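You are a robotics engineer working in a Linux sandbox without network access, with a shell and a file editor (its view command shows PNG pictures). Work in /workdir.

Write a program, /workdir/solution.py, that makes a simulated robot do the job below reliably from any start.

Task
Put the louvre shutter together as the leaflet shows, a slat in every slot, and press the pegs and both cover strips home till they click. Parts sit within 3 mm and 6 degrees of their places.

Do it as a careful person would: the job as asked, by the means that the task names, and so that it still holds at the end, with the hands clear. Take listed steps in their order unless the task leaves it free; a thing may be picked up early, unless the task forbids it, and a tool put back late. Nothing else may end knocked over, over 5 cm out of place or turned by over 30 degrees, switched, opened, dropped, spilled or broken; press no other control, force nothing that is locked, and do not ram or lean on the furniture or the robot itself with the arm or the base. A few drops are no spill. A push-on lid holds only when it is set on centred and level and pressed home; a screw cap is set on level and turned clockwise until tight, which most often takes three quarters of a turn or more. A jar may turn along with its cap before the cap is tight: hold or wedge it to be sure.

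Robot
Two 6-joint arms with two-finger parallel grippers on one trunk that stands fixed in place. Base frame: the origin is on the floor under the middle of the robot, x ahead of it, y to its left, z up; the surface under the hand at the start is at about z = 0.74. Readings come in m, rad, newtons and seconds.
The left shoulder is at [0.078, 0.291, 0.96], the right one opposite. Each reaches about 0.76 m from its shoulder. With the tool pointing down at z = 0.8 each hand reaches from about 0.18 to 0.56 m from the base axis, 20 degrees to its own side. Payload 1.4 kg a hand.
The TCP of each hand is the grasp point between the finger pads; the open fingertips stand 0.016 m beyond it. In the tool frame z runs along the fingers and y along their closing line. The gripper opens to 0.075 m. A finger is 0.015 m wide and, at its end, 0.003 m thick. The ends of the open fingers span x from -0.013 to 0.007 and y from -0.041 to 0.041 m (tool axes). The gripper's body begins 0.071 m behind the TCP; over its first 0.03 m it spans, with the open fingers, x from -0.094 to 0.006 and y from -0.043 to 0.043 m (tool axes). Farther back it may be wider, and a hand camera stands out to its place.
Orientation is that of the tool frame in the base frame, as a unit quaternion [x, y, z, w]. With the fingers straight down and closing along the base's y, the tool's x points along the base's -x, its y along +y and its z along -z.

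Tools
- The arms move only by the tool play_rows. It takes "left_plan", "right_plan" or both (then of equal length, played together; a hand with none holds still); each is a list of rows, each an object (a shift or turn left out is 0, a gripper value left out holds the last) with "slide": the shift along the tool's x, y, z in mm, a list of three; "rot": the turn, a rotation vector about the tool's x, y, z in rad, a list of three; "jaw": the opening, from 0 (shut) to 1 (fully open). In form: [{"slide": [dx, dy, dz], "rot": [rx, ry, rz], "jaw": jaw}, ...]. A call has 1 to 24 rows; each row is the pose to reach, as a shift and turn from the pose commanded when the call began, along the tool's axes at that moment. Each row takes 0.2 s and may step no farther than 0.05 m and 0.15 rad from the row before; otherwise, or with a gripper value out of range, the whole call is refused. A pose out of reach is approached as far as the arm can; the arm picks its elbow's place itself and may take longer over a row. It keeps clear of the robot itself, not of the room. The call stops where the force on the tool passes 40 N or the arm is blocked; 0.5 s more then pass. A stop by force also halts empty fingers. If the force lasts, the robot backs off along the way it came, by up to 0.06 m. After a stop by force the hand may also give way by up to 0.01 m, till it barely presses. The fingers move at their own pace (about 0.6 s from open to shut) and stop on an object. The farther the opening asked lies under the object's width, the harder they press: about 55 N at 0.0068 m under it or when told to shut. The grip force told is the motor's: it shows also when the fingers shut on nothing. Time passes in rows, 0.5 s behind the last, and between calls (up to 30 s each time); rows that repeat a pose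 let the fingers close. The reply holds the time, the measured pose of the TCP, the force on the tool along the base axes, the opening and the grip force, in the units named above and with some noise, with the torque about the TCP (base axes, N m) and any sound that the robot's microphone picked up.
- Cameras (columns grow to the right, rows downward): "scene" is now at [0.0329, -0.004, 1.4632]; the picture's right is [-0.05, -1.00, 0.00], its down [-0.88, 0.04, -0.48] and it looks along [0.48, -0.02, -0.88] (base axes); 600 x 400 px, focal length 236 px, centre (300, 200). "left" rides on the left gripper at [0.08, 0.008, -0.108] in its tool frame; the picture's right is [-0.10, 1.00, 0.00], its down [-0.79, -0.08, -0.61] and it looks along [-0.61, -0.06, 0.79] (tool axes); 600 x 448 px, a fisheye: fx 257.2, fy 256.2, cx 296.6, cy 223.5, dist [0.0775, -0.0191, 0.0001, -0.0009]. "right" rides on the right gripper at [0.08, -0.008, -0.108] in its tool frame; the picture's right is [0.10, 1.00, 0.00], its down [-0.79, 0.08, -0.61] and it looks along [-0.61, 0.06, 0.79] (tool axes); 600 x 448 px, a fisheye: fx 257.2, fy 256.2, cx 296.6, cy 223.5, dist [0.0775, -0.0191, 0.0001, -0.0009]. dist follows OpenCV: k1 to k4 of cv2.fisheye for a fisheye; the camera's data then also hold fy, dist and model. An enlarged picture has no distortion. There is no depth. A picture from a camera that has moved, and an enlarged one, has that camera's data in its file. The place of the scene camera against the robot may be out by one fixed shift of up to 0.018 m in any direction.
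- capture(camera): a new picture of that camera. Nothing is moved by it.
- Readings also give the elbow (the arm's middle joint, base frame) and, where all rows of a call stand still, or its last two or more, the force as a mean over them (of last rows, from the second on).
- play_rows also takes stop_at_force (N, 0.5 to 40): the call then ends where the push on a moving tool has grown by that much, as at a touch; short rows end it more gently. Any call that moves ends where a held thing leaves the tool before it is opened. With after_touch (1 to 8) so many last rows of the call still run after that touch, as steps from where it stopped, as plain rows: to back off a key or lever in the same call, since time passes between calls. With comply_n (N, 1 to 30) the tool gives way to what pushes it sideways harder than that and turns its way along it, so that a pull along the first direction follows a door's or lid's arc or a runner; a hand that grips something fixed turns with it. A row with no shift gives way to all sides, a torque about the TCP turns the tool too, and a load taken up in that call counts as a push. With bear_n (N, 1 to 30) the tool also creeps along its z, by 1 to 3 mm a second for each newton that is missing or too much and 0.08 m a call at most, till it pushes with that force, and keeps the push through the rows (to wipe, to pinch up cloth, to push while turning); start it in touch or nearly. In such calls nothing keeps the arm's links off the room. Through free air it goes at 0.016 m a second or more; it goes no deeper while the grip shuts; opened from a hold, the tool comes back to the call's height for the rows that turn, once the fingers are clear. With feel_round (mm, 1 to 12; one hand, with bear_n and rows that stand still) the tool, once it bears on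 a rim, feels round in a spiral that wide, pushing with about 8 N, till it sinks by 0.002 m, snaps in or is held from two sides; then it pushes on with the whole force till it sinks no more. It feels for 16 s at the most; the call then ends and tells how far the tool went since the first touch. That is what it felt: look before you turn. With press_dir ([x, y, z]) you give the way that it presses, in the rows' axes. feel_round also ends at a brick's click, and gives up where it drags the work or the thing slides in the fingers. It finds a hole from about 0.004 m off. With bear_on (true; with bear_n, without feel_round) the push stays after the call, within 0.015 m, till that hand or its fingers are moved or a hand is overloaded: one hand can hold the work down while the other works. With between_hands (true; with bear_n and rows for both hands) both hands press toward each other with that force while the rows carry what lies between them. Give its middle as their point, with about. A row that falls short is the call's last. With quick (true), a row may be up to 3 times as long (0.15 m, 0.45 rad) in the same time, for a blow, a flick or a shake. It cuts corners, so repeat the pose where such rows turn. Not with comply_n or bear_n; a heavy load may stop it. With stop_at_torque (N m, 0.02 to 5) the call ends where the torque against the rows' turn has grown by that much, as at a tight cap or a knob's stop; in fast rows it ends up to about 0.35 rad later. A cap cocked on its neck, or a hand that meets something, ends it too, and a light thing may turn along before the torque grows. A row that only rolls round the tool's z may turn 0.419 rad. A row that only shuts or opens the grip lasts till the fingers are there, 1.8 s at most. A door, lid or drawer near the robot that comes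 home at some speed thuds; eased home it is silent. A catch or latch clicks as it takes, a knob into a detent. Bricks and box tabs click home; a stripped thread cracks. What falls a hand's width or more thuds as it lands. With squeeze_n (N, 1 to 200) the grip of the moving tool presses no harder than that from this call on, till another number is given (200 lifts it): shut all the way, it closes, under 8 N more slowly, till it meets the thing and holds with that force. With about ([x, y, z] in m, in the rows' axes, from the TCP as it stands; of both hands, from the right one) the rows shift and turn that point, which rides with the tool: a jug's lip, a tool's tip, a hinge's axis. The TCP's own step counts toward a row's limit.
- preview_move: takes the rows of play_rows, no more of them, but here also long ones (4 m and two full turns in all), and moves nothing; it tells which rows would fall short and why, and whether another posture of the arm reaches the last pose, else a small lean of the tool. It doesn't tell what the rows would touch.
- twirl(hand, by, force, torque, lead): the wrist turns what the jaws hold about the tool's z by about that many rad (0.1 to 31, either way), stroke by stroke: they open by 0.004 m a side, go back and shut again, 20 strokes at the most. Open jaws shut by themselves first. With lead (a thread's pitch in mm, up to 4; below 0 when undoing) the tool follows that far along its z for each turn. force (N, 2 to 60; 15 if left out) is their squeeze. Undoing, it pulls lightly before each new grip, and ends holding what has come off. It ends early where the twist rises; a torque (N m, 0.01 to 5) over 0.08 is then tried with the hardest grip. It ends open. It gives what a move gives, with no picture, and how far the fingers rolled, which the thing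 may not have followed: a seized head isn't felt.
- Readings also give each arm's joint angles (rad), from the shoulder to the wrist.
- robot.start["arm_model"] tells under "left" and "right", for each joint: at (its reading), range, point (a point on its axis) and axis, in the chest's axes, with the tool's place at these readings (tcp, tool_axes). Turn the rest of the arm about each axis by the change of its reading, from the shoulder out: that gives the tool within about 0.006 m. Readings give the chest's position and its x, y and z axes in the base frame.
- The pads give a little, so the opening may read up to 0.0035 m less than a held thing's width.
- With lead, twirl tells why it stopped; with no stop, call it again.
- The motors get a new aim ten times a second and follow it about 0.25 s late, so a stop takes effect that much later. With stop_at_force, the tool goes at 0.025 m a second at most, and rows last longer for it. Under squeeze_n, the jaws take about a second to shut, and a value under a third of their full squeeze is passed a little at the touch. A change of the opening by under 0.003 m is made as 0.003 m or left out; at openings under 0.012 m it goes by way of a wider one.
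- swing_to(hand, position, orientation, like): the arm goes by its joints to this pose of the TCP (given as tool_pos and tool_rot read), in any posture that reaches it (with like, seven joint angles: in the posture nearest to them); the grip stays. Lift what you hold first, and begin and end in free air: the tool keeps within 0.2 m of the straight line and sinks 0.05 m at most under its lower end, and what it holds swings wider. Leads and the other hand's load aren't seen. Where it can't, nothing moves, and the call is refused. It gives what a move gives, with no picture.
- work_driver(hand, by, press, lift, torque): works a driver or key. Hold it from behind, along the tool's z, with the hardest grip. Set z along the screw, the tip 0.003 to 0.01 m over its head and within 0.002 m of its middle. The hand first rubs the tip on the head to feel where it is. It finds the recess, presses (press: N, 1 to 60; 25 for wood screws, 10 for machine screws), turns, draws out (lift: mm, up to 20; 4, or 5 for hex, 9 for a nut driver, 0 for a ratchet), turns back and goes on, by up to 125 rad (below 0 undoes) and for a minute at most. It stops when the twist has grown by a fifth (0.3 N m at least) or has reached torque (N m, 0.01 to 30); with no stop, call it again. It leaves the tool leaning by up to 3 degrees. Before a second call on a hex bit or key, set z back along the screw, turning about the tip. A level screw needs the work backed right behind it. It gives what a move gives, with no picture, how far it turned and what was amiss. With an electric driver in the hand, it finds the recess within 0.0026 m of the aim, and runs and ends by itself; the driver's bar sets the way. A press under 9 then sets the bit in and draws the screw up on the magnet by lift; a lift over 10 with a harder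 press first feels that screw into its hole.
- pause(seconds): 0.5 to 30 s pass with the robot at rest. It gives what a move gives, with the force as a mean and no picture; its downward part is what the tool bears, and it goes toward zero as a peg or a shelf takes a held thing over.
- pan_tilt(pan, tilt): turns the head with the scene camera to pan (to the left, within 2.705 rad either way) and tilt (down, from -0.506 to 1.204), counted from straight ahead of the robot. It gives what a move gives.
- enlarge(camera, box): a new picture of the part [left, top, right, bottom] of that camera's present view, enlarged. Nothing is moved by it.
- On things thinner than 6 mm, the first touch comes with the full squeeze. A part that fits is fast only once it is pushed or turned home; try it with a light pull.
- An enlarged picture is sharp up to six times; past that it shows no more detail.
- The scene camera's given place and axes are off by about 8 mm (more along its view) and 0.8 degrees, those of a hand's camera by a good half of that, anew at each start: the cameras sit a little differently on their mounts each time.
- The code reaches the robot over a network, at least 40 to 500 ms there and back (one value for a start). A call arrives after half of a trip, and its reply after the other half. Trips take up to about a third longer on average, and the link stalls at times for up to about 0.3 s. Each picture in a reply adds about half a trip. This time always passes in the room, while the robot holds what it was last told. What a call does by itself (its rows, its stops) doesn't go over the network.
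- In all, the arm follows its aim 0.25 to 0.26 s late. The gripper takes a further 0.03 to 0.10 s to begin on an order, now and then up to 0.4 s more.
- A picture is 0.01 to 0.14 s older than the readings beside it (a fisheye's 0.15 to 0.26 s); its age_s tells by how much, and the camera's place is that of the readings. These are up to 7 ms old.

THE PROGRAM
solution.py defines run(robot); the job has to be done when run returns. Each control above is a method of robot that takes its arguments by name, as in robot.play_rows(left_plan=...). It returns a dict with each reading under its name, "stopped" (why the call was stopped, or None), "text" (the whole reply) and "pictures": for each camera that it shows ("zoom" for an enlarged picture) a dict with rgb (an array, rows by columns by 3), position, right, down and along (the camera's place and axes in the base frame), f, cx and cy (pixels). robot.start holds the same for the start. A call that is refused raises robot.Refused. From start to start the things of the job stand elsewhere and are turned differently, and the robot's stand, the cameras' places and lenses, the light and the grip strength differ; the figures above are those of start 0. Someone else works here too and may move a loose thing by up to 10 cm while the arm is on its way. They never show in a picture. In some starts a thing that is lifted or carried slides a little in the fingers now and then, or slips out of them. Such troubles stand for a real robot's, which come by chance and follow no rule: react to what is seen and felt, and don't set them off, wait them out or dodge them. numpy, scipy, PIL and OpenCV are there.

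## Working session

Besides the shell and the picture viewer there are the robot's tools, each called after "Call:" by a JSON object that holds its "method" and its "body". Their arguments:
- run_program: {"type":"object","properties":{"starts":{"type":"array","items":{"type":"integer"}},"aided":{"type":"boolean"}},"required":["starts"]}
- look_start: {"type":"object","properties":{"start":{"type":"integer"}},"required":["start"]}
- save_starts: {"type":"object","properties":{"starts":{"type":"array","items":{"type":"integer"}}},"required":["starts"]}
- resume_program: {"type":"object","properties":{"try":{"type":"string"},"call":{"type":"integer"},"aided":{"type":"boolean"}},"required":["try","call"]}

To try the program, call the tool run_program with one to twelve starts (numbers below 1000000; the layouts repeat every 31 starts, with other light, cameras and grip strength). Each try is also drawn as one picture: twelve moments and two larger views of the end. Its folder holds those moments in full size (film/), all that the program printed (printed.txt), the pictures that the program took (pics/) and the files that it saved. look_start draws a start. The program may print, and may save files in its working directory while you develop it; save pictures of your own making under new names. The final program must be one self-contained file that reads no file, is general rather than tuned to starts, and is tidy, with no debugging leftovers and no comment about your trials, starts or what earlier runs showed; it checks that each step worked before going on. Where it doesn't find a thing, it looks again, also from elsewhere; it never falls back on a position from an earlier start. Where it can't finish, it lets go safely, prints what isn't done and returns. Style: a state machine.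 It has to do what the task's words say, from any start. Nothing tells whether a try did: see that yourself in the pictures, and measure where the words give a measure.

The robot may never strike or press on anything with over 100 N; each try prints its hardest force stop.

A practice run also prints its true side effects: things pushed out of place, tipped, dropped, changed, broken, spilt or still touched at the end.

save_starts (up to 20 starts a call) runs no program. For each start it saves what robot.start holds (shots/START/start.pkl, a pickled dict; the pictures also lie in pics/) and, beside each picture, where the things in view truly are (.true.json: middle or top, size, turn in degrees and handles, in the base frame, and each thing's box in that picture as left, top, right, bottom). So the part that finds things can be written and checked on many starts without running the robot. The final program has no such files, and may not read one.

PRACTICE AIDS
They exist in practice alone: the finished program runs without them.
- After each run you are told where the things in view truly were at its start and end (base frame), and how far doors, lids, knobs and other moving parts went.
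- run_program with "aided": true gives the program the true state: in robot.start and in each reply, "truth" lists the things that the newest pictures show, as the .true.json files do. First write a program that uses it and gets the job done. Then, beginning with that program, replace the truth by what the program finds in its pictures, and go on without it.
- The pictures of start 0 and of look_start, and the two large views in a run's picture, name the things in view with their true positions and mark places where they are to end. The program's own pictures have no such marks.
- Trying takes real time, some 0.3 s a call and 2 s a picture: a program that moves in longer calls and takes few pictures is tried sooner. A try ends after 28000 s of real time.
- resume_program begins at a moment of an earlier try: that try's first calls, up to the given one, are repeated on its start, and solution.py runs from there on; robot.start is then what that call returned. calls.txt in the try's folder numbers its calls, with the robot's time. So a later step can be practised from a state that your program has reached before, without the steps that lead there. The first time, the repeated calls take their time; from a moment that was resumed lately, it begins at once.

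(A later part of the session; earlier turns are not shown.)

```bash
cd /workdir; cat src/j_job.py; cat dev/hooks.py
```

```text
# ---------------------------------------------------------------- the job

class Job:
    """The state machine: each state is a method that does its work and returns the next state."""
    MOST_SETBACKS = 7
    LOOKOUTS = [(x, y, BAR_Z + 0.05) for x in (0.55, 0.4) for y in (-0.35, 0.2, -0.08)]
    TAMPS = {'peg': [(0, PRESS)] * 5, 'slat': [(0, (1.5, 2.5, 4)), (0, (2, 4, 6)), (0, (3, 5, 7))],
             'strip': [(0, PRESS[1:4]), (0, PRESS[1:]), (40 * MM, PRESS[1:]), (-40 * MM, PRESS[1:]), (0, PRESS[1:])]}

    def __init__(self, robot):
        self.cell = Cell(robot)
        self.kit, self.hands = self.cell.kit, self.cell.hands
        self.scene = self.planner = self.worker = self.site = self.seat = self.move = None
        self.setbacks, self.detours, self.returns, self.findings = (collections.Counter() for _ in range(4))
        self.lookouts, self.reviewed = [], False

    def run(self, state):
        while state:
            try:
                state = state()
            except Exception as trouble:
                print(f'Setback: {trouble}')
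                print(traceback.format_exc()) if not isinstance(trouble, Setback) else None  #dbg
                self.setbacks[self.seat] += 1
                if self.setbacks[self.seat] > 1 and self.move and self.move.grasp and self.move.grasp.held is not None:
                    self.move.part.failures.append(self.move)
                spent = self.setbacks[self.seat] - self.MOST_SETBACKS
                state = self.recover if spent <= 0 else {1: self.give_up, 2: self.abandon}.get(spent, self.report)

    def clear_view(self):
        """Takes the arms out of the scene camera's view, the left one straight back, as a wall stands beside it."""
        left, right = self.hands
        start, rest = forward(left.side, left.aim), forward(left.side, left.rest)
        left.play([inverse(left.side, between(start, rest, share)) for share in np.linspace(0.1, 1, 10)])
        right.play([right.rest])
        self.cell.call('pan_tilt', pan=-0.08, tilt=1.0)
        self.cell.call('pause', seconds=0.5)
        return self.survey

    def survey(self):
        self.scene = Survey(self.cell)
        places = [part.last for part in self.kit.missing() if part.last is not None]
        self.lookouts = self.LOOKOUTS + [(x + ahead, y, BAR_Z + 0.01) for x, y, _ in places for ahead in (0.06, -0.05, 0)]
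        return self.chart

    def chart(self):
        """Maps the bench and, once there are bars to do it by, calibrates the hands."""
        self.planner = Planner(self.cell, self.scene.bench())
        self.worker = Worker(self.cell, self.planner)
        for hand in self.hands:
            if not hand.calibrated and not hand.held and sum(bar.known() for bar in self.kit.bars) > 1:
                self.worker.calibrate(hand)
                self.worker.park(hand)
        return self.search if self.kit.missing() and self.lookouts else self.prepare

    def search(self):
        """Looks for what is missing from elsewhere, with a hand's camera."""
        move = self.planner.leniently(self.planner.lookout, self.lookouts.pop())
        if move:
            self.worker.park(self.cell.other(move.hand))
            self.worker.travel(move.hand, move.hand.arm.joints_for(move.target))
            Survey(self.cell, move.hand, self.scene)
        return self.chart

    def prepare(self):
        """Chooses the site. Work goes on without a small part that has gone missing, as far as it can."""
        missing = [part for part in self.kit.missing() if part.bulky or part.found]
        if missing:
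            raise Setback('not found: ' + ', '.join(part.name for part in missing))
        if self.kit.seats[0].part:
            return self.choose
        plan = self.planner.leniently(self.planner.choose_site, margins=(6 * MM, 0, -4 * MM))
        if not plan:
            raise Setback('there is no room for the shutter')
        self.site, self.move = plan
        return self.begin if self.move else self.choose

    def choose(self):
        """Turns to the next seat. The work is looked over before the strips cover it, and at the end."""
        kit, planner = self.kit, self.planner
        self.seat = seat = next((seat for seat in kit.seats if not seat.done), None)
        hand = next((hand for hand in self.hands if hand.held), None)
        if seat and seat.part:
            return self.inspect
        if seat in (kit.seats[-2], None) and not self.reviewed and not hand:
            return self.review
        if seat is None:
            return self.report
        site = kit.stiles[0].world() if kit.seats[0].part else self.site
        drift = twist(self.site, site)
        adrift = max(norm(drift[:3]), 0.12 * abs(drift[5])) * (self.returns[seat] < 2)
        if hand:
            self.move = planner.leniently(planner.going_on, hand, kit.layout(hand.held), site, seat)
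            return self.begin
        if adrift > (12 if seat is kit.seats[1] else 18) * MM and seat in kit.seats[:9]:
            return self.bring_back
        plans = [planner.delivery] * (self.detours[seat] > 5) + [planner.next_move] * (self.detours[seat] < 12)
        self.move = next(filter(None, (planner.leniently(plan, kit.layout(), site, seat) for plan in plans)), None)
        self.detours[seat] += bool(self.move and not self.move.seat)
        return self.begin if self.move or adrift < 4 * MM else self.bring_back

    def bring_back(self):
        """Brings a frame that has wandered back to its site: a lone stile is laid anew, and more than that is slid."""
        self.returns[self.seat] += 1
        if self.seat is self.kit.seats[1]:
            self.kit.seats[0].vacate()
            return self.choose
        self.move = self.planner.leniently(self.planner.dragging, self.site)
        return self.begin if self.move else self.choose

    def begin(self):
        if not self.move:
            raise Setback(f'no hand can bring a {self.seat.name} to its place')
        self.reviewed = False
        self.worker.park(self.cell.other(self.move.hand))
        if self.move.skill in ('lay', 'insert') and not self.move.hand.held:
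            self.worker.fetch(self.move)
        return getattr(self, self.move.skill)

    def rake(self):
        self.worker.rake(self.move)
        return self.choose

    def draw(self):
        self.worker.draw(self.move)
        return self.choose

    def drag(self):
        for joint in self.kit.frame_seats[1:]:
            joint.done, joint.mends = False, 0
        self.worker.drag(self.move)
        return self.choose

    def square(self):
        self.worker.square(self.move)
        return self.choose

    def lay(self):
        move = self.move
        self.worker.lay(move.hand, move.target)
        if move.seat:
            move.seat.fill(move.part)
        return self.choose

    def insert(self):
        Fitting(self.worker, self.move).run()
        return self.choose

    def inspect(self):
        """Judges how a part sits: it is done, or a joint has to be mended, or it has to be pressed home."""
        seat, part = self.seat, self.seat.part
        gap, skew = self.kit.to_go(seat, part), self.kit.skew(seat, part)
        print('   inspect', part.name, mm(gap), mm(skew), seat.snaps, seat.presses, seat.mends)  #dbg
        if part in self.kit.bars:
            seat.done = seat.mends > 1 or (gap < 2.2 * MM and skew < 0.015)
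            return self.choose if seat.done else self.mend(seat)
        seat.done = gap < 2.5 * MM and not seat.presses if part.name == 'slat' else seat.snaps > 0
        if seat.done:
            return self.choose
        if part.name == 'peg' and gap > STUCK['peg'] and seat.mends <= seat.presses:
            return self.mend(self.kit.frame_seats[-1])
        return self.press_home()

    def mend(self, joint):
        """Plans to take a bar where it sits and push it home once more."""
        self.seat.mends += 1
        self.move = self.planner.leniently(self.planner.transfer, joint.part, self.kit.layout(),
                                           self.kit.seat_pose(joint), joint)
        return self.begin if self.move else self.choose

    def press_home(self):
        tamps = self.TAMPS[self.seat.name]
        x, _ = tamps[min(self.seat.presses, len(tamps) - 1)]
        self.move = self.planner.leniently(self.planner.tamping, self.seat.part, x)
        return self.begin

    def tamp(self):
        """A part that stays far out has missed its seat, and one that the fingers do not meet is not there."""
        seat, tamps = self.seat, self.TAMPS[self.seat.name]
        proud = self.worker.tamp(self.move, tamps[min(seat.presses, len(tamps) - 1)][1])
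        seat.presses += 1
        there = proud > SUNK
        home = proud < 2.5 * MM if seat.name == 'slat' else proud < 1.3 * MM and seat.presses >= len(tamps)
        seat.done = (home and there) or seat.snaps > 0
        if seat.done or (there and seat.presses < len(tamps) and (proud < STUCK[seat.name] or seat.name == 'peg')):
            return self.choose
        if seat.name == 'strip' and proud > STUCK['strip'] and self.findings[seat] < 3:
            self.findings[seat] += 1
            seat.part.stray()
            seat.vacate()
            return self.choose
        self.kit.lose(seat.part)
        raise Setback(f'the {seat.name} does not go home')

    def review(self):
        """Looks the shutter over with the hands away; a frame that is askew and slats that stand out are seen to."""
        kit = self.kit
        for hand in self.hands:
            self.worker.park(hand)
        kit.shove()
        for seat in (seat for seat in kit.slat_seats if seat.part):
            seat.part.doubt(np.array([0, 0, 2, 0, 20, 0]) * MM)
        SEEN.clear()  #dbg
        seen = self.cell.see_all(self.cell.frame_view(), [seat.part for seat in kit.seats if seat.part])
        print(NCALL[0], 'REVIEW', *SEEN, 'racking', mm(kit.racking()), 'to go', *(mm(kit.to_go(p.seat, p)) for p in seen))  #dbg
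        self.worker.check_frame(seen)
        if abs(kit.racking()) > 1.7 * MM and self.findings['askew'] < 5:
            self.findings['askew'] += 1
            self.move = self.planner.leniently(self.planner.squaring)
            if self.move:
                return self.begin
        for seat in (seat for seat in kit.slat_seats if seat.part and self.findings[seat] < 2):
            if seen[seat.part] is False or kit.to_go(seat, seat.part) > 2.5 * MM:
                seat.done, seat.presses = False, 1
                self.findings[seat] += 1
        self.reviewed = True
        return self.choose

    def free_hands(self, lay_all):
        """What has entered its seat is left there; a held bar, or on request any held part, is laid back."""
        for hand in self.hands:
            if hand.held and hand.held.seat:
                hand.relax()
        for hand in sorted(self.hands, key=lambda hand: bool(hand.held)):
            part = hand.held
            if part and part.seat:
                proud = self.kit.to_go(part.seat, part)
                self.worker.release(hand, part.seat.host, part.world(), SHOVED)
                self.kit.settle(part.seat, proud)
            elif part and not hand.holds():
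                hand.held = None
                self.kit.lose(part)
                on_drop(self, hand, part)  #dbg
            self.worker.withdraw(hand)
        for hand in sorted(self.hands, key=lambda hand: bool(hand.held)):
            if hand.held and (hand.held.bulky or lay_all):
                self.worker.lay(hand, self.planner.laying_back(hand))
            self.worker.park(hand)

    def recover(self):
        if self.worker:
            self.free_hands(lay_all=False)
        return self.survey

    def give_up(self):
        if self.worker:
            self.free_hands(lay_all=True)
        return self.report

    def abandon(self):
        for hand in self.hands:
            if hand.held:
                self.worker.set_down(hand)
        return self.report

    def report(self):
        left = collections.Counter(seat.name for seat in self.kit.seats if not seat.done)
        if left:
            print('Not done: ' + ', '.join(f'{count} x {name}' for name, count in left.items()))
        else:
            print('The shutter is together.' if self.reviewed else 'Not done: the last check of the shutter')


def run(robot):
    job = Job(robot)
    job.run(job.clear_view)


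# ======== dev hooks
import pickle, time
np.set_printoptions(precision=4, suppress=True, linewidth=170)
WALL=[0,0]; SEEN=[]; LOG=[]; CALLS=[]; NCALL=[0]
def _clean(r): return {k:v for k,v in r.items() if k not in('pictures','arm_model')}
_call=Cell.call
def call(self,control,**a):
    t0=time.time(); r=_call(self,control,**a); NCALL[0]+=1; WALL[0]+=time.time()-t0
    CALLS.append(dict(n=NCALL[0],wall=time.time()-t0,control=control,a=a,r=_clean(r),q={H.name:H.arm.q.copy() for H in self.hands}))
    if r.get('heard'): print(f"[{NCALL[0]}] SOUND",r.get('heard'))
    if r['stopped']: print(f"[{NCALL[0]}] STOP {r['stopped'][:150]}")
    if 'out of reach' in r['text']: print(f"[{NCALL[0]}] SHORT",[l[50:] for l in r['text'].splitlines() if 'out of reach' in l])
    return r
Cell.call=call
_picture=Cell.picture
def picture(self,camera,box=None):
    t0=time.time(); p=_picture(self,camera,box); NCALL[0]+=1; WALL[1]+=time.time()-t0
    pickle.dump(dict(n=NCALL[0],tag=str(NCALL[0]),cam=camera,box=box,pic=p,r=CALLS[-1]['r'] if CALLS else None),_LOG); _LOG.flush(); return p
Cell.picture=picture
def dump():
    print('wall calls/pics',np.round(WALL),'cpu',round(time.process_time()))
    pickle.dump(CALLS,open('calls.pkl','wb'))
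import sys,types,builtins,traceback
_OUT=open('out.txt','w',buffering=1); _LOG=open('logs.pkl','wb')
def print(*a,**k): builtins.print(*a,**k,file=_OUT)
def _alias():
    m=types.ModuleType('<run_path>'); m.__dict__.update(globals()); sys.modules['<run_path>']=m
def say(h,*tag):
    print(NCALL[0],h.name[0],*tag,'F',np.round(h.force,1),'w',round(h.width*1e3,1))
def mm(v): return np.round(np.asarray(v)*1e3,1)
def save_state(j):
    _alias(); c=j.cell; r=c.robot; c.robot=None; o,sc=c.overview,j.scene; c.overview=j.scene=None
    pickle.dump((j,NCALL[0]),open(f'state_{NCALL[0]}.pkl','wb')); c.robot=r; c.overview=o; j.scene=sc
_choose=Job.choose
def choose(self):
    n=sum(s.done for s in self.kit.seats)
    if n>=UNTIL or time.time()-T0>BUDGET: return None
    seat=next((s for s in self.kit.seats if not s.done),None)
    if seat and not seat.part: save_state(self)
    return _choose(self)
Job.choose=choose
_begin=Job.begin
def begin(self):
    m=self.move
    if m:
        g=m.grasp; extra=('roll',g.roll,'taken',mm(g.taken[:3,3]),'lean',np.round(g.taken[:2,2],2)) if g else ('held',)
        what='mend' if m.part.seat and m.skill=='insert' else m.skill+'!'*(m.skill=='lay' and not m.seat)
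        print(f'=== {NCALL[0]} t={CALLS[-1]["r"]["time"] if CALLS else 0} wall={time.time()-T0:.0f} seat',self.kit.seats.index(self.seat or self.kit.seats[0]),m.hand.name,m.part.name,what,round(m.cost,1),*extra)
    return _begin(self)
Job.begin=begin
T0=time.time()
def run(robot):
    try:
        if RESUME:
            _alias(); j,NCALL[0]=pickle.load(open(RESUME,'rb')); j.cell.robot=robot; j.cell.scene_view(); j.run(j.choose)
        else:
            j=Job(robot); j.run(j.clear_view)
        print('END',[int(s.done) for s in j.kit.seats])
    except Exception: print(traceback.format_exc())
    dump()

def on_drop(j,hand,part):
    print('DROP',part.name,mm(part.world()[:3,3]))
_survey=Job.survey
def survey(j):
    if j.worker:
        _alias(); c=j.cell; r=c.robot; c.robot=None; o,sc=c.overview,j.scene; c.overview=j.scene=None
        pickle.dump((j,NCALL[0]),open(f'survey_{NCALL[0]}.pkl','wb')); c.robot=r; c.overview=o; j.scene=sc
    t0=time.time(); n=NCALL[0]; SEEN.clear(); s=_survey(j); print(n,'SURVEY',round(time.time()-t0),'s; missing',[p.name for p in j.kit.missing()],*SEEN[:30]); return s
Job.survey=survey
_search=Job.search
def search(j):
    print(NCALL[0],'SEARCH',mm(j.lookouts[-1])); s=_search(j); print('   missing',[p.name for p in j.kit.missing()],'astray',[(p.name,mm(p.world()[:3,3]),p.world()[2,:3].round(2)) for p in j.kit.pieces if p.astray]); return s
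Job.search=search
_travel=Worker.travel
def travel(w,hand,goal,jaw=None):
    seat=next((s for s in w.kit.seats if not s.done),None); n=w.kit.seats.index(seat) if seat else -1
    if hand.held and n in PLAN and hand.held.name==seat.name and not hand.held.seat:
        u=PLAN.pop(n); stops=w.planner.route(hand,goal); q=np.vstack([np.linspace(a,b,12) for a,b in zip([hand.arm.q]+stops,stops)])
        P=np.array([hand.arm.pose_at(a)[:2,3] for a in q]); d=np.r_[0,np.cumsum(norm(np.diff(P,axis=0)))]; k=min(int(np.searchsorted(d,u*d[-1])),len(q)-1)
        hand.go(stops[:k//12]+[q[k]]); print(NCALL[0],'FORCED DROP',hand.held.name,mm(hand.held.world()[:3,3]))
        hand.grip(hand.span()+12*MM); hand.grip(SHUT); raise Setback('forced drop')
    return _travel(w,hand,goal,jaw)
Worker.travel=travel
PLAN={}
_init=Job.__init__
def init(j,robot):
    _init(j,robot); sig=np.r_[robot.start['left_tool_pos'],robot.start['right_tool_pos']]
    for s,plan in DROPS:
        if norm(sig-s)<4*MM: PLAN.update(plan); print('PLAN',plan)
Job.__init__=init
```

```bash
cd /workdir; cat src/e_hand.py src/d_search.py
```

```text
# ---------------------------------------------------------------- the hands

def tool_down(yaw, position, pitch=0.0):
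    """Fingers down, the camera toward the robot at yaw 0; a pitch above 0 lifts the camera."""
    return flat(*position, yaw) @ DOWN @ turn(y=pitch)


class Hand:
    """An arm with its gripper and camera; it takes true poses and works against its joints' friction."""
    FINGERS, PALM, LINKS = {s: finger_shape(s) for s in (-1, 1)}, palm_shape(), link_shapes()
    FRICTION = np.array([4.9, 7.5, 2.6, 3.5, 4.0, 3.1]) * MM
    FLEX = np.array([0.216, 0.054, 0.012, 0.025, 0.127, 0.07])
    BACKLASH = np.array([2.1, 0, 0, 0, 0, 0]) * MM
    LEARNING = np.array([0.15, 0.15, 0.12, 0.15, 0.3, 0.3])
    MOST_YIELD, MOST_SWING = 0.18, 0.12

    def __init__(self, cell, name):
        self.cell, self.name, self.side = cell, name, SIDE[name]
        start = cell.robot.start
        self.aim = self.motors = self.motors_of(start)
        self.arm = ArmModel(cell.belief, self.side, self.aim)
        self.mount = inv(forward(self.side, self.aim)) @ camera_pose(start['pictures'][name])
        self.camera = Body(cell.belief, self.mount, np.array([5, 5, 5, 8, 8, 8]) * MM, self.arm)
        self.view = View(start['pictures'][name], self.camera)
        self.lag, self.drag, self.backlash = np.zeros((3, 6))
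        self.calibrated, self.adrift, self.lessons, self.misses = False, False, 0, 0
        self.held = self.way_out = None
        self.rest = inverse(self.side, tool_down(0, (0.19, 0.3 * self.side, 1.0), -0.15))
        self.rest[0] = 0.0 if name == 'left' else -1.0
        self.read(start)

    def motors_of(self, reply):
        """The joint readings, refined by the finer reading of the tool's place."""
        q = np.delete(reply[self.name + '_joint angles'], 2)
        links = chain(self.side, q)
        J = joint_twists(self.side, links, links[-1][:3, 3])[:3]
        return q + J.T @ np.linalg.solve(J @ J.T + 0.01 * np.eye(3), reply[self.name + '_tool_pos'] - links[-1][:3, 3])

    def sense(self, motors):
        """The links stay behind their motors by backlash, and by flex under the motors' torque."""
        self.backlash = np.clip(self.backlash + 0.8 * (motors - self.motors), -self.BACKLASH, self.BACKLASH)
        self.motors = motors
        self.arm.read(motors - self.FLEX * (self.aim - motors) - self.backlash)

    def read(self, reply):
        self.sense(self.motors_of(reply))
        self.width, self.force = reply[self.name + '_grip_width'], np.array(reply[self.name + '_force'])

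    def tool(self):
        return self.arm.world()

    def span(self):
        """How thick the held part is between the pads."""
        return 2 * self.held.shape.half[np.abs(self.held.T[1, :3]).argmax()]

    def holds(self):
        return -3.5 * MM < self.width - self.span() < 2 * MM

    def doubt_grip(self, sigma):
        """Allows for the held part having moved between the pads."""
        self.held.doubt(sigma, squared(inv(self.held.T) @ shift(z=8 * MM)))

    def solids(self):
        """Shapes and poses of everything on this arm that can hide something."""
        T, pad = self.tool(), (self.span() if self.held else self.width) / 2
        return ([(shape, T @ shift(y=s * pad)) for s, shape in self.FINGERS.items()]
                + [(self.PALM, T)] + [(shape, self.arm.links[i]) for i, shape in self.LINKS.items()])

    def spheres(self, T, q, opening):
        """Centres (N, spheres, 3) and radii of spheres round the hand and the arm, for N poses."""
        local = SPHERES[:, :3] + np.multiply.outer(np.broadcast_to(opening, len(T)), np.outer(SPHERES[:, 4], EY) / 2)
        hand = local @ T[:, :3, :3].transpose(0, 2, 1) + T[:, None, :3, 3]
        q = q + self.arm.bias(self.arm.load)
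        out = np.stack([np.cos(q[:, 0]), -self.side * np.sin(q[:, 0]), 0 * q[:, 0]], -1)
        upper, fore = (out * np.sin(a)[:, None] + EZ * np.cos(a)[:, None]
                       for a in (q[:, 1], q[:, 1] + q[:, 2] - FOREARM_BEND))
        elbow = arm_base(self.side) + 0.02 * out + UPPER_ARM * upper
        arm = np.stack([elbow - 0.09 * upper] + [elbow + FOREARM * fore * k / 3 for k in range(4)], 1)
        return np.concatenate([hand, apply(self.arm.seat(), arm)], 1), np.r_[SPHERES[:, 3], [0.062] * 5]

    def bulk(self, T=None):
        """Centres and radii of spheres that the other arm has to keep out of, now or at another pose."""
        T = self.tool() if T is None else T
        centres, radii = self.spheres(T[None], self.arm.rough_joints(T[None]), self.width)
        load = apply(T @ self.held.T, self.held.shape.hull()) if self.held else np.zeros((0, 3))
        return np.vstack([centres[0], load]), np.r_[radii + self.cell.arms_apart, [15 * MM] * len(load)]

    def would_see(self, T, points):
        """The share of some points that the camera has in view, above the gripper, at tool poses (..., 4, 4)."""
        cameras = T @ self.mount
        pixels = self.view.lens((points - cameras[..., None, :3, 3]) @ cameras[..., :3, :3])
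        return (self.view.shows(pixels, 30) & (pixels[..., 1] < 0.68 * self.view.size[1])).mean(-1)

    def play(self, aims, jaw=None, step=35 * MM, hold=1, **options):
        """Runs the motors' aim through joint angles; tells whether it got through unstopped."""
        path = []
        for a, b in zip([self.aim] + list(aims), aims):
            for count in itertools.count(1):
                part = [a + (b - a) * i / count for i in range(count + 1)]
                poses = [forward(self.side, q) for q in part]
                moves = np.array([twist(A, B) for A, B in zip(poses, poses[1:])])
                if (norm(moves[:, :3]).max() <= step and norm(moves[:, 3:]).max() <= min(0.14, 8 * step)
                        and np.abs(b - a).max() <= count * self.MOST_SWING):
                    break
            path += part[1:]
        jaw_row = 2 * len(path) // 3
        path += path[-1:] * hold
        for first in range(0, len(path), 24):
            part, origin = path[first:first + 24], forward(self.side, self.aim)
            moves = [twist(origin, forward(self.side, q)) for q in part]
            rows = [{'slide': (d[:3] / MM).tolist(), 'rot': d[3:].tolist()} for d in moves]
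            if jaw is not None and first <= jaw_row < first + 24:
                rows[jaw_row - first]['jaw'] = float(np.clip(jaw / OPENING, 0, 1))
            reply = self.cell.call('play_rows', **{self.name + '_plan': rows}, **options)
            ended = bool(reply['stopped']) or 'out of reach' in reply['text']
            self.aim = self.aim_shown(reply) if ended else part[-1]
            self.adrift |= ended
            for hand in self.cell.hands:
                hand.read(reply)
            if ended:
                return False
        return True

    def aim_shown(self, reply):
        """Where the motors aim after a call that ended early, by their readings and the force they bear."""
        motors, force = self.motors_of(reply), np.array(reply[self.name + '_force'])
        return motors + self.lag + (self.give(-force) if norm(force) > 4 else self.give(self.weight() * EZ))

    def weight(self):
        return self.held.weight if self.held else 0.0

    def give(self, force):
        """How far the soft joints yield to a force on the tool."""
        return force @ joint_twists(self.side, self.arm.links, self.tool()[:3, 3])[:3] / STIFFNESS * (1 + self.FLEX)

    def drive(self, goals, force=0 * EZ, **how):
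        """Goes through joint readings, aiming ahead for friction and load, and beyond for a push."""
        if self.adrift and norm(self.force) < 4:
            self.aim = self.arm.q + self.lag + self.give(self.weight() * EZ) + self.FRICTION * self.drag
            self.adrift, self.lessons = False, 0
        give, aims = self.give(force + self.weight() * EZ), []
        give *= self.MOST_YIELD / max(np.abs(give).max(), self.MOST_YIELD)
        for goal, last in zip(goals, [self.arm.q] + goals):
            self.drag = np.clip(self.drag + (goal - last) / 0.001, -1, 1)
            aims.append(goal + self.lag + give + self.FRICTION * self.drag)
        return self.play(aims, **how)

    def go(self, goals, free=True, **how):
        """Goes through joint readings; in free air, it learns how far the joints stay behind."""
        if not self.drive(goals, **how):
            raise Setback(f'the {self.name} hand was stopped on its way')
        if free:
            behind = (goals[-1] - self.arm.q) * (np.abs(self.drag) > 0.9)
            self.lessons += 1
            self.lag = np.clip(self.lag + np.maximum(self.LEARNING, 1 / self.lessons) * behind, -0.05, 0.05)
            self.adrift |= np.abs(behind).max() > 0.06

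    def straight(self, poses, pace):
        """Joint readings along straight lines through some poses."""
        goals = []
        for A, B in zip([self.tool()] + list(poses), poses):
            d = twist(A, B)
            count = int(np.ceil(max(norm(d[:3]) / pace, norm(d[3:]) / 0.1, 1)))
            goals += [self.arm.joints_for(between(A, B, (i + 1) / count)) for i in range(count)]
        return goals

    def line(self, *poses, pace=10 * MM, **how):
        self.go(self.straight(poses, pace), step=pace + 6 * MM, **how)

    def push(self, T, force):
        """Aims so far beyond a pose that the soft joints push with that force when held there."""
        return self.drive([self.arm.joints_for(T)], force, step=8 * MM)

    def relax(self):
        """Takes the push off."""
        self.drag = np.zeros(6)
        self.drive([self.arm.q], step=15 * MM)

    def grip(self, opening):
        return self.play([self.aim], jaw=opening, hold=2)


# ---------------------------------------------------------------- finding things on the bench

CELL = 2 * MM
GRID_ORIGIN, GRID_SIZE = np.array([0.1, -0.7]), (420, 650)
GRID = GRID_ORIGIN + CELL * np.dstack(np.meshgrid(*map(np.arange, GRID_SIZE)))
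MIDDLE = (np.abs(GRID - (0.5, -0.12)) < (0.13, 0.25)).all(-1)


def top_view(views, z):
    """The pictures laid on the level plane at height z; columns run along x and rows along y."""
    points = np.dstack([GRID, np.full(GRID.shape[:2], z)])
    image, best = np.zeros(points.shape, np.float32), np.zeros(GRID.shape[:2])
    for view in views:
        pixels = view.project(points)
        merit = np.minimum(pixels, view.size - 1 - pixels).min(-1) * view.focal[0] ** 2
        image[merit > best] = sample(view.rgb, pixels)[merit > best]
        best = np.maximum(best, merit)
    return image / np.float32(views[0].level)


def cells(points):
    """Rows and columns of the grid under points."""
    index = np.clip(np.nan_to_num((points[..., :2] - GRID_ORIGIN) / CELL + 0.5), 0, np.array(GRID_SIZE) - 1).astype(int)
    return index[..., 1], index[..., 0]


def outline(points):
    """The convex outline of points, as a polygon on the grid."""
    return cv2.convexHull(np.int32(np.round((points[:, :2] - GRID_ORIGIN) / CELL)))


def disc(radius):
    size = 2 * round(radius / CELL) + 1
    return cv2.getStructuringElement(cv2.MORPH_ELLIPSE, (size, size))


def woodiness(image):
    """Above 0 for wood, below 0 for the green that covers most of a top view's middle."""
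    tint = (image[..., 0] - image[..., 1]) / (image[..., 0] + image[..., 1] + 20)
    return tint - np.percentile(np.append(tint[MIDDLE & image.any(-1)], 0), 30) - 0.055


def bench_colour(views):
    image = top_view(views, TABLE)
    green = MIDDLE & (woodiness(image) < 0) & (image[..., 1] > 1.15 * image[..., 2])
    return np.median(image[green], 0) * views[0].level if green.any() else np.full(3, 100.0)


def find_bars(image, colour, length, width, count, row=(0,), least=0.4, within=((0, 0), 2.0)):
    """The best places (merit, x, y, yaw) in a top view for a wooden rectangle, or for a row of them side by side."""
    side = int(np.hypot(*GRID_SIZE))
    value, wood = image @ np.float32(colour), np.clip(woodiness(image) * 30, -1, 1)
    layers = np.dstack([cv2.Sobel(value, -1, 1, 0) / 80, cv2.Sobel(value, -1, 0, 1) / 80, wood])
    long, wide = round(length / CELL), max(1, round(width / CELL))
    found = []
    for yaw in np.linspace(0, np.pi, round(0.6 * long) + 10, endpoint=False):
        back = np.c_[rot((0, 0, yaw))[:2, :2], np.zeros(2)]
        back[:, 2] = np.array(GRID_SIZE) / 2 - back[:, :2] @ (side / 2, side / 2)
        turned = cv2.warpAffine(cv2.transform(layers, rot((0, 0, -yaw))), back, (side, side),
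                                flags=cv2.INTER_LINEAR | cv2.WARP_INVERSE_MAP)
        along, across, wood = cv2.split(np.clip(turned, -1, 1))
        along, across = cv2.blur(along, (1, wide)), cv2.blur(across, (long, 1))
        merit = 3 * cv2.blur(wood, (long, wide)) - 3
        for sign in (1, -1):
            merit += np.roll(cv2.dilate(sign * across, np.ones((3, 1))), sign * wide // 2, 0)
            merit += 0.7 * np.roll(cv2.dilate(sign * along, np.ones((1, 5))), sign * long // 2, 1)
        merit = cv2.GaussianBlur(sum(np.roll(merit, -round(y / CELL), 0) for y in row) / len(row) / 3.4, (0, 0), 0.8)
        for v, u in np.argwhere((merit > least) & (merit >= cv2.dilate(merit, np.ones((9, 9))))):
            found.append((merit[v, u], *(GRID_ORIGIN + CELL * (back @ (u, v, 1))), yaw))
    found, best = np.array(sorted(found, reverse=True)).reshape(-1, 4), []
    found = found[norm(found[:, 1:3] - within[0]) < within[1]]
    while len(found) and len(best) < count:
        best.append(found[0])
        local = (found[:, 1:3] - found[0, 1:3]) @ rot((0, 0, found[0, 3]))[:2, :2]
        found = found[(np.abs(local[:, 0]) > length / 2) | (np.abs(local[:, 1]) > max(0.8 * width, 18 * MM))]
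    return best


class Bench:
    """A map of the bench without the kit: its free top, and what stands on it or beside it."""
    WALL_GAP = 25 * MM

    def __init__(self, views, known):
        image = cv2.GaussianBlur(top_view(views, TABLE), (0, 0), 0.8)
        green = np.uint8((woodiness(image) < 0) & (image[..., 1] > 1.15 * image[..., 2]))
        green = cv2.morphologyEx(cv2.morphologyEx(green, cv2.MORPH_CLOSE, disc(4 * MM)), cv2.MORPH_OPEN, disc(4 * MM))
        x, y = GRID[..., 0], GRID[..., 1]
        rows = np.abs(y[:, 0] + 0.05) < 0.3
        self.front = np.percentile(np.where(green, x, 9).min(1)[rows], 30)
        columns = (x[0] > self.front + 0.02) & (x[0] < 0.9)
        self.left_edge = np.percentile(np.where(green, y, -9).max(0)[columns], 75)
        eye, hidden = views[0].camera.world()[:3, 3], np.zeros_like(green)
        for points in known:
            cv2.fillConvexPoly(hidden, outline(eye + (points - eye) * ((TABLE - eye[2]) / (points - eye)[:, 2:])), 1)
        on_top = (x > self.front) & (y < self.left_edge)
        other = np.uint8(on_top & ((green | cv2.dilate(hidden, disc(6 * MM))) == 0))
        other = cv2.morphologyEx(other, cv2.MORPH_OPEN, disc(6 * MM))
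        tall = cv2.dilate(cv2.morphologyEx(other, cv2.MORPH_OPEN, disc(0.05)), disc(0.03)) & other
        tall = (tall > 0) & (x > 0.55) | (y > self.left_edge + self.WALL_GAP)
        self.to_low, self.to_tall, self.room = (CELL * cv2.distanceTransform(np.uint8(~taken), cv2.DIST_L2, 5)
                                                for taken in (other > 0, tall, (other > 0) | ~on_top))
```

```bash
cd /workdir; cat src/b_parts.py | sed -n 95,263p; cat dev/cal.py; ls runs | tail -30
```

```text
    for s in (-1, 1):
        shape.add_hole((s * RAIL_X, (PEG_Y - STILE_Y) * side, top), 4.2 * MM)
        shape.add_hole((s * PIN_X, (PIN_Y - STILE_Y) * side, top), 3.25 * MM)
    return shape


def rail_shape():
    """Its length lies along x."""
    shape = Shape(np.array([86, 18, 16]) * MM)
    shape.add_piece(block(np.array([60, 18, 16]) * MM))
    for s in (-1, 1):
        tenon = np.vstack([block(np.array([12, 12, 5]) * MM, centre=(s * 72 * MM, 0, 0)),
                           block(np.array([13, 10, 3]) * MM, centre=(s * 73 * MM, 0, 0))])
        shape.add_piece(tenon, shortest=4 * MM)
        shape.add_hole((s * PEG_Y, 0, 5 * MM), 4.3 * MM)
    shape.drop_edges(lambda x, y, z: (np.abs(np.abs(x) - 60) < 0.1) & (np.abs(y) < 12.1) & (np.abs(z) < 5.1))
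    return shape


def slat_shape():
    """Its length lies along x and its thickness along y."""
    shape = Shape(np.array([67, 3, 16]) * MM, PALE_ON_DARK)
    return shape.add_piece(block(shape.half, 1.5 * MM), shortest=1.5 * MM)


def peg_shape():
    shape = Shape(np.array([4, 4, 20.5]) * MM, DARK_ON_LIGHT, MM)
    rings = np.array([(2.5, -20.5), (4, -16.5), (4, 20.5)]) * MM
    return shape.add_piece(rod(rings), shortest=MM)


def strip_shape():
    shape = Shape(np.array([117, 13, 5]) * MM, (1.0, -0.7, 0.0))
    return shape.add_piece(block(shape.half, 0.9 * MM))


def stand_shape(half, solid=False):
    shape = Shape(np.array(half) * MM, (1.0, -1.0, 0.0))
    return shape.add_piece(block(shape.half)) if solid else shape


FINGER_FRONT = 6 * MM
FINGER_LEVELS = np.array([(16, -4.9, 1.7), (12, -9.2, 2.4), (0, -19.4, 4.5), (-11.5, -26.4, 6.6),
                          (-20, -32, 9.9), (-40, -44, 18.5), (-66, -58, 24)]) * MM  # z, rear x, thickness


def finger_shape(side):
    """Its pad lies in the plane y = 0 and faces -side; the other axes are the tool's."""
    shape = Shape(np.zeros(3))
    for levels in (FINGER_LEVELS[:4], FINGER_LEVELS[3:]):
        shape.add_piece(np.array([(x, side * y, z) for z, rear, thick in levels
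                                  for x in (FINGER_FRONT, rear) for y in (0, thick)]), edges=False)
    return shape


def open_jaws_shape():
    """The outline of the fully open fingers, as their own camera sees it."""
    shape = Shape(np.zeros(3), DARK_ON_LIGHT, 0.7 * MM)
    for s in (-1, 1):
        pad = s * OPENING / 2
        outer = [(FINGER_FRONT, pad + s * thick, z) for z, _, thick in FINGER_LEVELS[:6]]
        rear = [(x, pad, z) for z, x, _ in FINGER_LEVELS[:5]]
        shape.add_edge((FINGER_FRONT, pad, FINGERTIP), rear[0], -s * EY, EZ)
        for line, face, beyond in ((outer, EX, s * EY), (rear, -s * EY, -EX)):
            for a, b in zip(line, line[1:]):
                shape.add_edge(a, b, face, beyond)
    return shape


def palm_shape():
    shape = Shape(np.zeros(3))
    shape.add_piece(corners((-0.094, -0.05, -0.11), (0.01, 0.05, -0.064)), edges=False)
    shape.add_piece(corners((0.0, -0.022, -0.14), (0.11, 0.022, -0.1)), edges=False)
    return shape.add_piece(corners((-0.085, -0.04, -0.2), (0.0, 0.04, -0.11)), edges=False)


def link_shapes():
    """Rough boxes round the upper arm, the forearm and the wrist, by the number of their link."""
    boxes = {1: ((-0.04, -0.05, -0.04), (0.04, 0.05, 0.3)), 2: ((-0.04, -0.05, -0.04), (0.28, 0.05, 0.1)),
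             3: ((-0.04, -0.05, -0.11), (0.08, 0.05, 0.04))}
    return {link: Shape(np.zeros(3)).add_piece(corners(*box), edges=False) for link, box in boxes.items()}


def hand_spheres():
    """Spheres round a hand, with a margin: centre, radius, and the side of the finger that carries it."""
    fingers = [(x, s * thick, z, 1.5 * MM, s) for z, rear, thick in FINGER_LEVELS[[0, 2, 4, 5]]
               for x in np.linspace(rear, FINGER_FRONT, 3) for s in (-1, 1)]
    palm = [(x, y, -0.088, 0.027, 0) for x in (-0.077, -0.011) for y in (-0.028, 0.028)]
    rest = [(0.085, 0, -0.118, 0.028, 0), (0.04, 0, -0.125, 0.02, 0),
            (-0.044, 0, -0.115, 0.05, 0), (-0.044, 0, -0.175, 0.055, 0)]
    return np.array(fingers + palm + rest)


def box_distance(points, T, half):
    d = np.abs((points - T[:3, 3]) @ T[:3, :3]) - half
    return norm(np.maximum(d, 0)) + np.minimum(d.max(-1), 0)


# ---------------------------------------------------------------- ways to hold the parts

HALF_TURN = turn(z=np.pi)
SPHERES = hand_spheres()
Grasp = collections.namedtuple('Grasp', 'turn taken held opening roll')


class Grasps:
    """Tool poses on a part: as the fingers close (`taken`) and once the pads have squared it up (`held`).

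    `turns` are the part's symmetries. The fingers can follow it into its seat up to `short` from home.
    """

    def __init__(self, shape, rows, turns, short=0.0):
        body = SPHERES[SPHERES[:, 4] == 0]
        rows = [row for row in rows
                if (box_distance(apply(row[0], body[:, :3]), np.eye(4), shape.half) > body[:, 3]).all()]
        self.taken, self.held, self.opening, self.roll, self.cost = map(np.array, zip(*rows))
        self.turns, self.short = np.array(turns), short

    def pick(self, costs):
        """The cheapest grasp by costs (turns, grasps)."""
        t, k = np.unravel_index(costs.argmin(), costs.shape)
        return Grasp(self.turns[t], self.turns[t] @ self.taken[k], self.held[k], self.opening[k], self.roll[k])


def tip_grasp(x, z, pitch, roll=0.0):
    """The tool pose whose lowest fingertip corner lies at (x, z) on a part."""
    corner = 0.5 * MM + 3 * MM * np.clip(-2 * pitch, -1, 1)
    return (shift(x, 0, z + 4 * MM * abs(np.sin(pitch))) @ turn(x=roll) @ DOWN @ turn(y=pitch)
            @ shift(-corner, 0, -FINGERTIP))


def bar_grasps(shape, places, symmetric):
    rows = []
    for x, pitch, roll, flip in itertools.product(np.array(places) * MM, (0, -0.25, 0.25, -0.5, -0.7),
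                                                  (0, -0.2, 0.2, -0.38, 0.38), (0,) if symmetric else (0, np.pi)):
        lean = turn(z=flip) @ shift(z=(8 + 19 * abs(roll)) * MM) @ DOWN @ turn(y=pitch)
        rows.append((shift(x) @ turn(x=roll) @ lean, shift(x) @ lean, (48 + 20 * abs(roll)) * MM, roll,
                     70 * x * x + 1.5 * pitch * pitch + 4 * abs(roll)))
    return Grasps(shape, rows, [np.eye(4), HALF_TURN][:1 + symmetric])


def slat_grasps(shape, astray=False):
    """A slat is held by its faces; one that has fallen flat has to be taken by its edges."""
    rows = [(tip_grasp(0, 5 * MM, pitch, roll), tip_grasp(0, 5 * MM, pitch), 20 * MM, roll,
             2 * abs(pitch) + 3 * abs(roll)) for pitch in (0, -0.2, 0.2, -0.4) for roll in (0, -0.1, 0.1)]
    if not astray:
        return Grasps(shape, rows, [np.eye(4), HALF_TURN])
    rows += [(turn(x=np.pi / 2) @ tip_grasp(x * MM, -1.2 * MM, pitch),) * 2
             + (42 * MM, 0, 1 + abs(pitch) + abs(x) / 50) for x in (0, -25, 25) for pitch in (0, -0.25, 0.25, -0.5)]
    return Grasps(shape, rows, [np.eye(4), HALF_TURN, turn(x=np.pi), turn(y=np.pi)], 25 * MM)


def peg_grasps(shape, astray=False):
    """A peg is held by its head; on one that has fallen over, the fingers lean toward its tip unless it is only moved."""
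    tools = {pitch: tip_grasp(0, 12.5 * MM, pitch) for pitch in (0, -0.2, -0.35, -0.5, -0.62)}
    rows = [(T, T, 20 * MM, 0, 3 * pitch * pitch) for pitch, T in tools.items()]
    for pitch in (-0.95, -0.85, -0.72, -0.6, 0.5, 0.6, -0.25, 0.25, -0.01, 0.01) if astray else ():
        T = turn(y=-np.sign(pitch) * np.pi / 2) @ tip_grasp(np.clip(24 * pitch, -12, 12) * MM, -3.2 * MM, pitch)
        rows.append((T, T, 20 * MM, 0, 1))
    return Grasps(shape, rows, [turn(z=yaw) for yaw in np.arange(18) * np.pi / 9], 8 * MM * astray)


def strip_grasps(shape, astray=False):
    """A strip is best held where one of its ends lies just below the camera; a fallen one leaves less room."""
    costs = {-60: 0, -45: 0.1, -80: 0.5, -30: 0.6, 0: 2.5, 30: 3, 60: 3.5}
    rows = [(tip_grasp(x * MM, z * MM, pitch),) * 2 + (opening * MM, 0, cost + 2 * pitch * pitch + (z > 0))
            for z, opening in ((-2.5, 38), (0.5, 32))[:1 + astray]
            for x, cost in costs.items() for pitch in (0, -0.2, 0.2, -0.35, -0.5, -0.62)]
    return Grasps(shape, rows, [np.eye(4), HALF_TURN])
"""cal.py [-f] run... : survey + calibration with the current source on recorded replies"""
exec(open('/workdir/dev/lib.py').read())
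import os,builtins
def mm(v): return np.round(np.asarray(v)*1e3,1)
def say(*a): pass
class Replay:
    class Refused(Exception): pass
    def __init__(s,run):
        s.start=pickle.load(open(f'/workdir/shots/{run.split("start")[1]}/start.pkl','rb'))
        s.calls=[c for c in pickle.load(open(f'/workdir/runs/{run}/calls.pkl','rb')) if c['n']<40]; s.pics={}
        f=open(f'/workdir/runs/{run}/logs.pkl','rb')
        while True:
            l=pickle.load(f)
            if l['n']>40: break
            s.pics[l['n']]=l
        s.k=0; s.n=0
    def step(s,**a):
        c=s.calls[s.k]; s.k+=1; s.n=NCALL[0]=c['n']; return c['r']
    play_rows=pause=pan_tilt=step
    def near(s,camera,box):
        hi=s.calls[s.k]['n']; L=[l for n,l in s.pics.items() if s.n<n<hi and l['cam']==camera and (l['box'] is None)==(box is None)]
        return min(L,key=lambda l:0 if box is None else np.abs(np.array(l['box'])-box).sum())['pic']
    def capture(s,camera): return {'pictures':{camera:s.near(camera,None)}}
    def enlarge(s,camera,box): return {'pictures':{'zoom':s.near(camera,box)}}
def errors(j,run):
    s=run.split('start')[1]; tr=json.load(open(f'/workdir/shots/{s}/pics/000_scene.true.json')); tr=tr['things'] if isinstance(tr,dict) else tr
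    t=[c['r']['truth'] for c in j.cell.robot.calls if c['r'].get('truth')]; T=sum(t,[])+tr
    P=[p for p in j.kit.pieces if p.known() and any(p.name in x["name"] for x in T)]; A=np.array([p.world()[:3,3] for p in P])
    B=np.array([min((np.array(x['centre']) for x in T if p.name in x['name'] and 'centre' in x),key=lambda c:norm(c-a)) for p,a in zip(P,A)])
    d=(A-B)[:4].mean(0); B=np.array([min((np.array(x['centre']) for x in T if p.name in x['name'] and 'centre' in x),key=lambda c:norm(c-a+d)) for p,a in zip(P,A)])
    ok=(norm(A-B-d)<.012)|(np.arange(len(A))<4); a,b=A[ok,:2]-A[ok,:2].mean(0),B[ok,:2]-B[ok,:2].mean(0); z=(a@[1,-1j]*(b@[1,1j])).sum(); R=rot((0,0,np.angle(z)))[:2,:2]
    e=(A[:,:2]-A[ok,:2].mean(0))@R.T-(B[:,:2]-B[ok,:2].mean(0)); m=j.cell.head.parent
    return f'shift {mm((A-B)[ok].mean(0)[:2])} yaw {np.angle(z)*1e3:.0f} scale {((a*a).sum()/abs(z)-1)*1e3:.0f} bars {mm(norm(e[:4]))} rest {mm(np.median(norm(e[4:])))} max {mm(norm(e[4:]).max())} cam z {(m.T[2,3]-j.cell.robot.pics[min(n for n,l in j.cell.robot.pics.items() if l["cam"]=="scene")]["pic"]["position"][2])*1e3:.0f} tilt {mm(rotvec(m.T)[:2])}'
def surveyed(run,fresh=False):
    fn=f'/tmp/cal/{run}.pkl'; os.makedirs('/tmp/cal',exist_ok=True)
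    m=types.ModuleType('<run_path>'); m.__dict__.update(globals()); sys.modules['<run_path>']=m
    if os.path.exists(fn) and not fresh: return pickle.load(open(fn,'rb'))
    j=Job(Replay(run)); j.clear_view(); SEEN.clear(); j.survey(); j.seen=list(SEEN); pickle.dump(j,open(fn,'wb')); return j
if __name__=='__main__':
  for run in [a for a in sys.argv[1:] if a[0]!='-']:
    t=time.time(); j=surveyed(run,'-f' in sys.argv); print('##',run,round(time.time()-t),'s',*[s for s in j.seen if s[:4] not in ('slat','peg:')],[p.name for p in j.kit.missing()]); print('   ',errors(j,run))
    try: j.chart()
    except Exception as e: print('   !!',repr(e))
    print('   ',errors(j,run)); print('    R',mm(j.cell.right.arm.error[:12]).round(),'L',mm(j.cell.left.arm.error[:12]).round())
035_start15
035_start16
035_start18
035_start3
035_start4
035_start9
036_start0
036_start1
036_start10
036_start11
036_start12
036_start17
036_start18
036_start19
036_start2
036_start4
036_start5
036_start6
038_start19
038_start20
038_start21
038_start22
038_start23
038_start24
038_start25
038_start26
038_start27
038_start28
038_start29
038_start30
```

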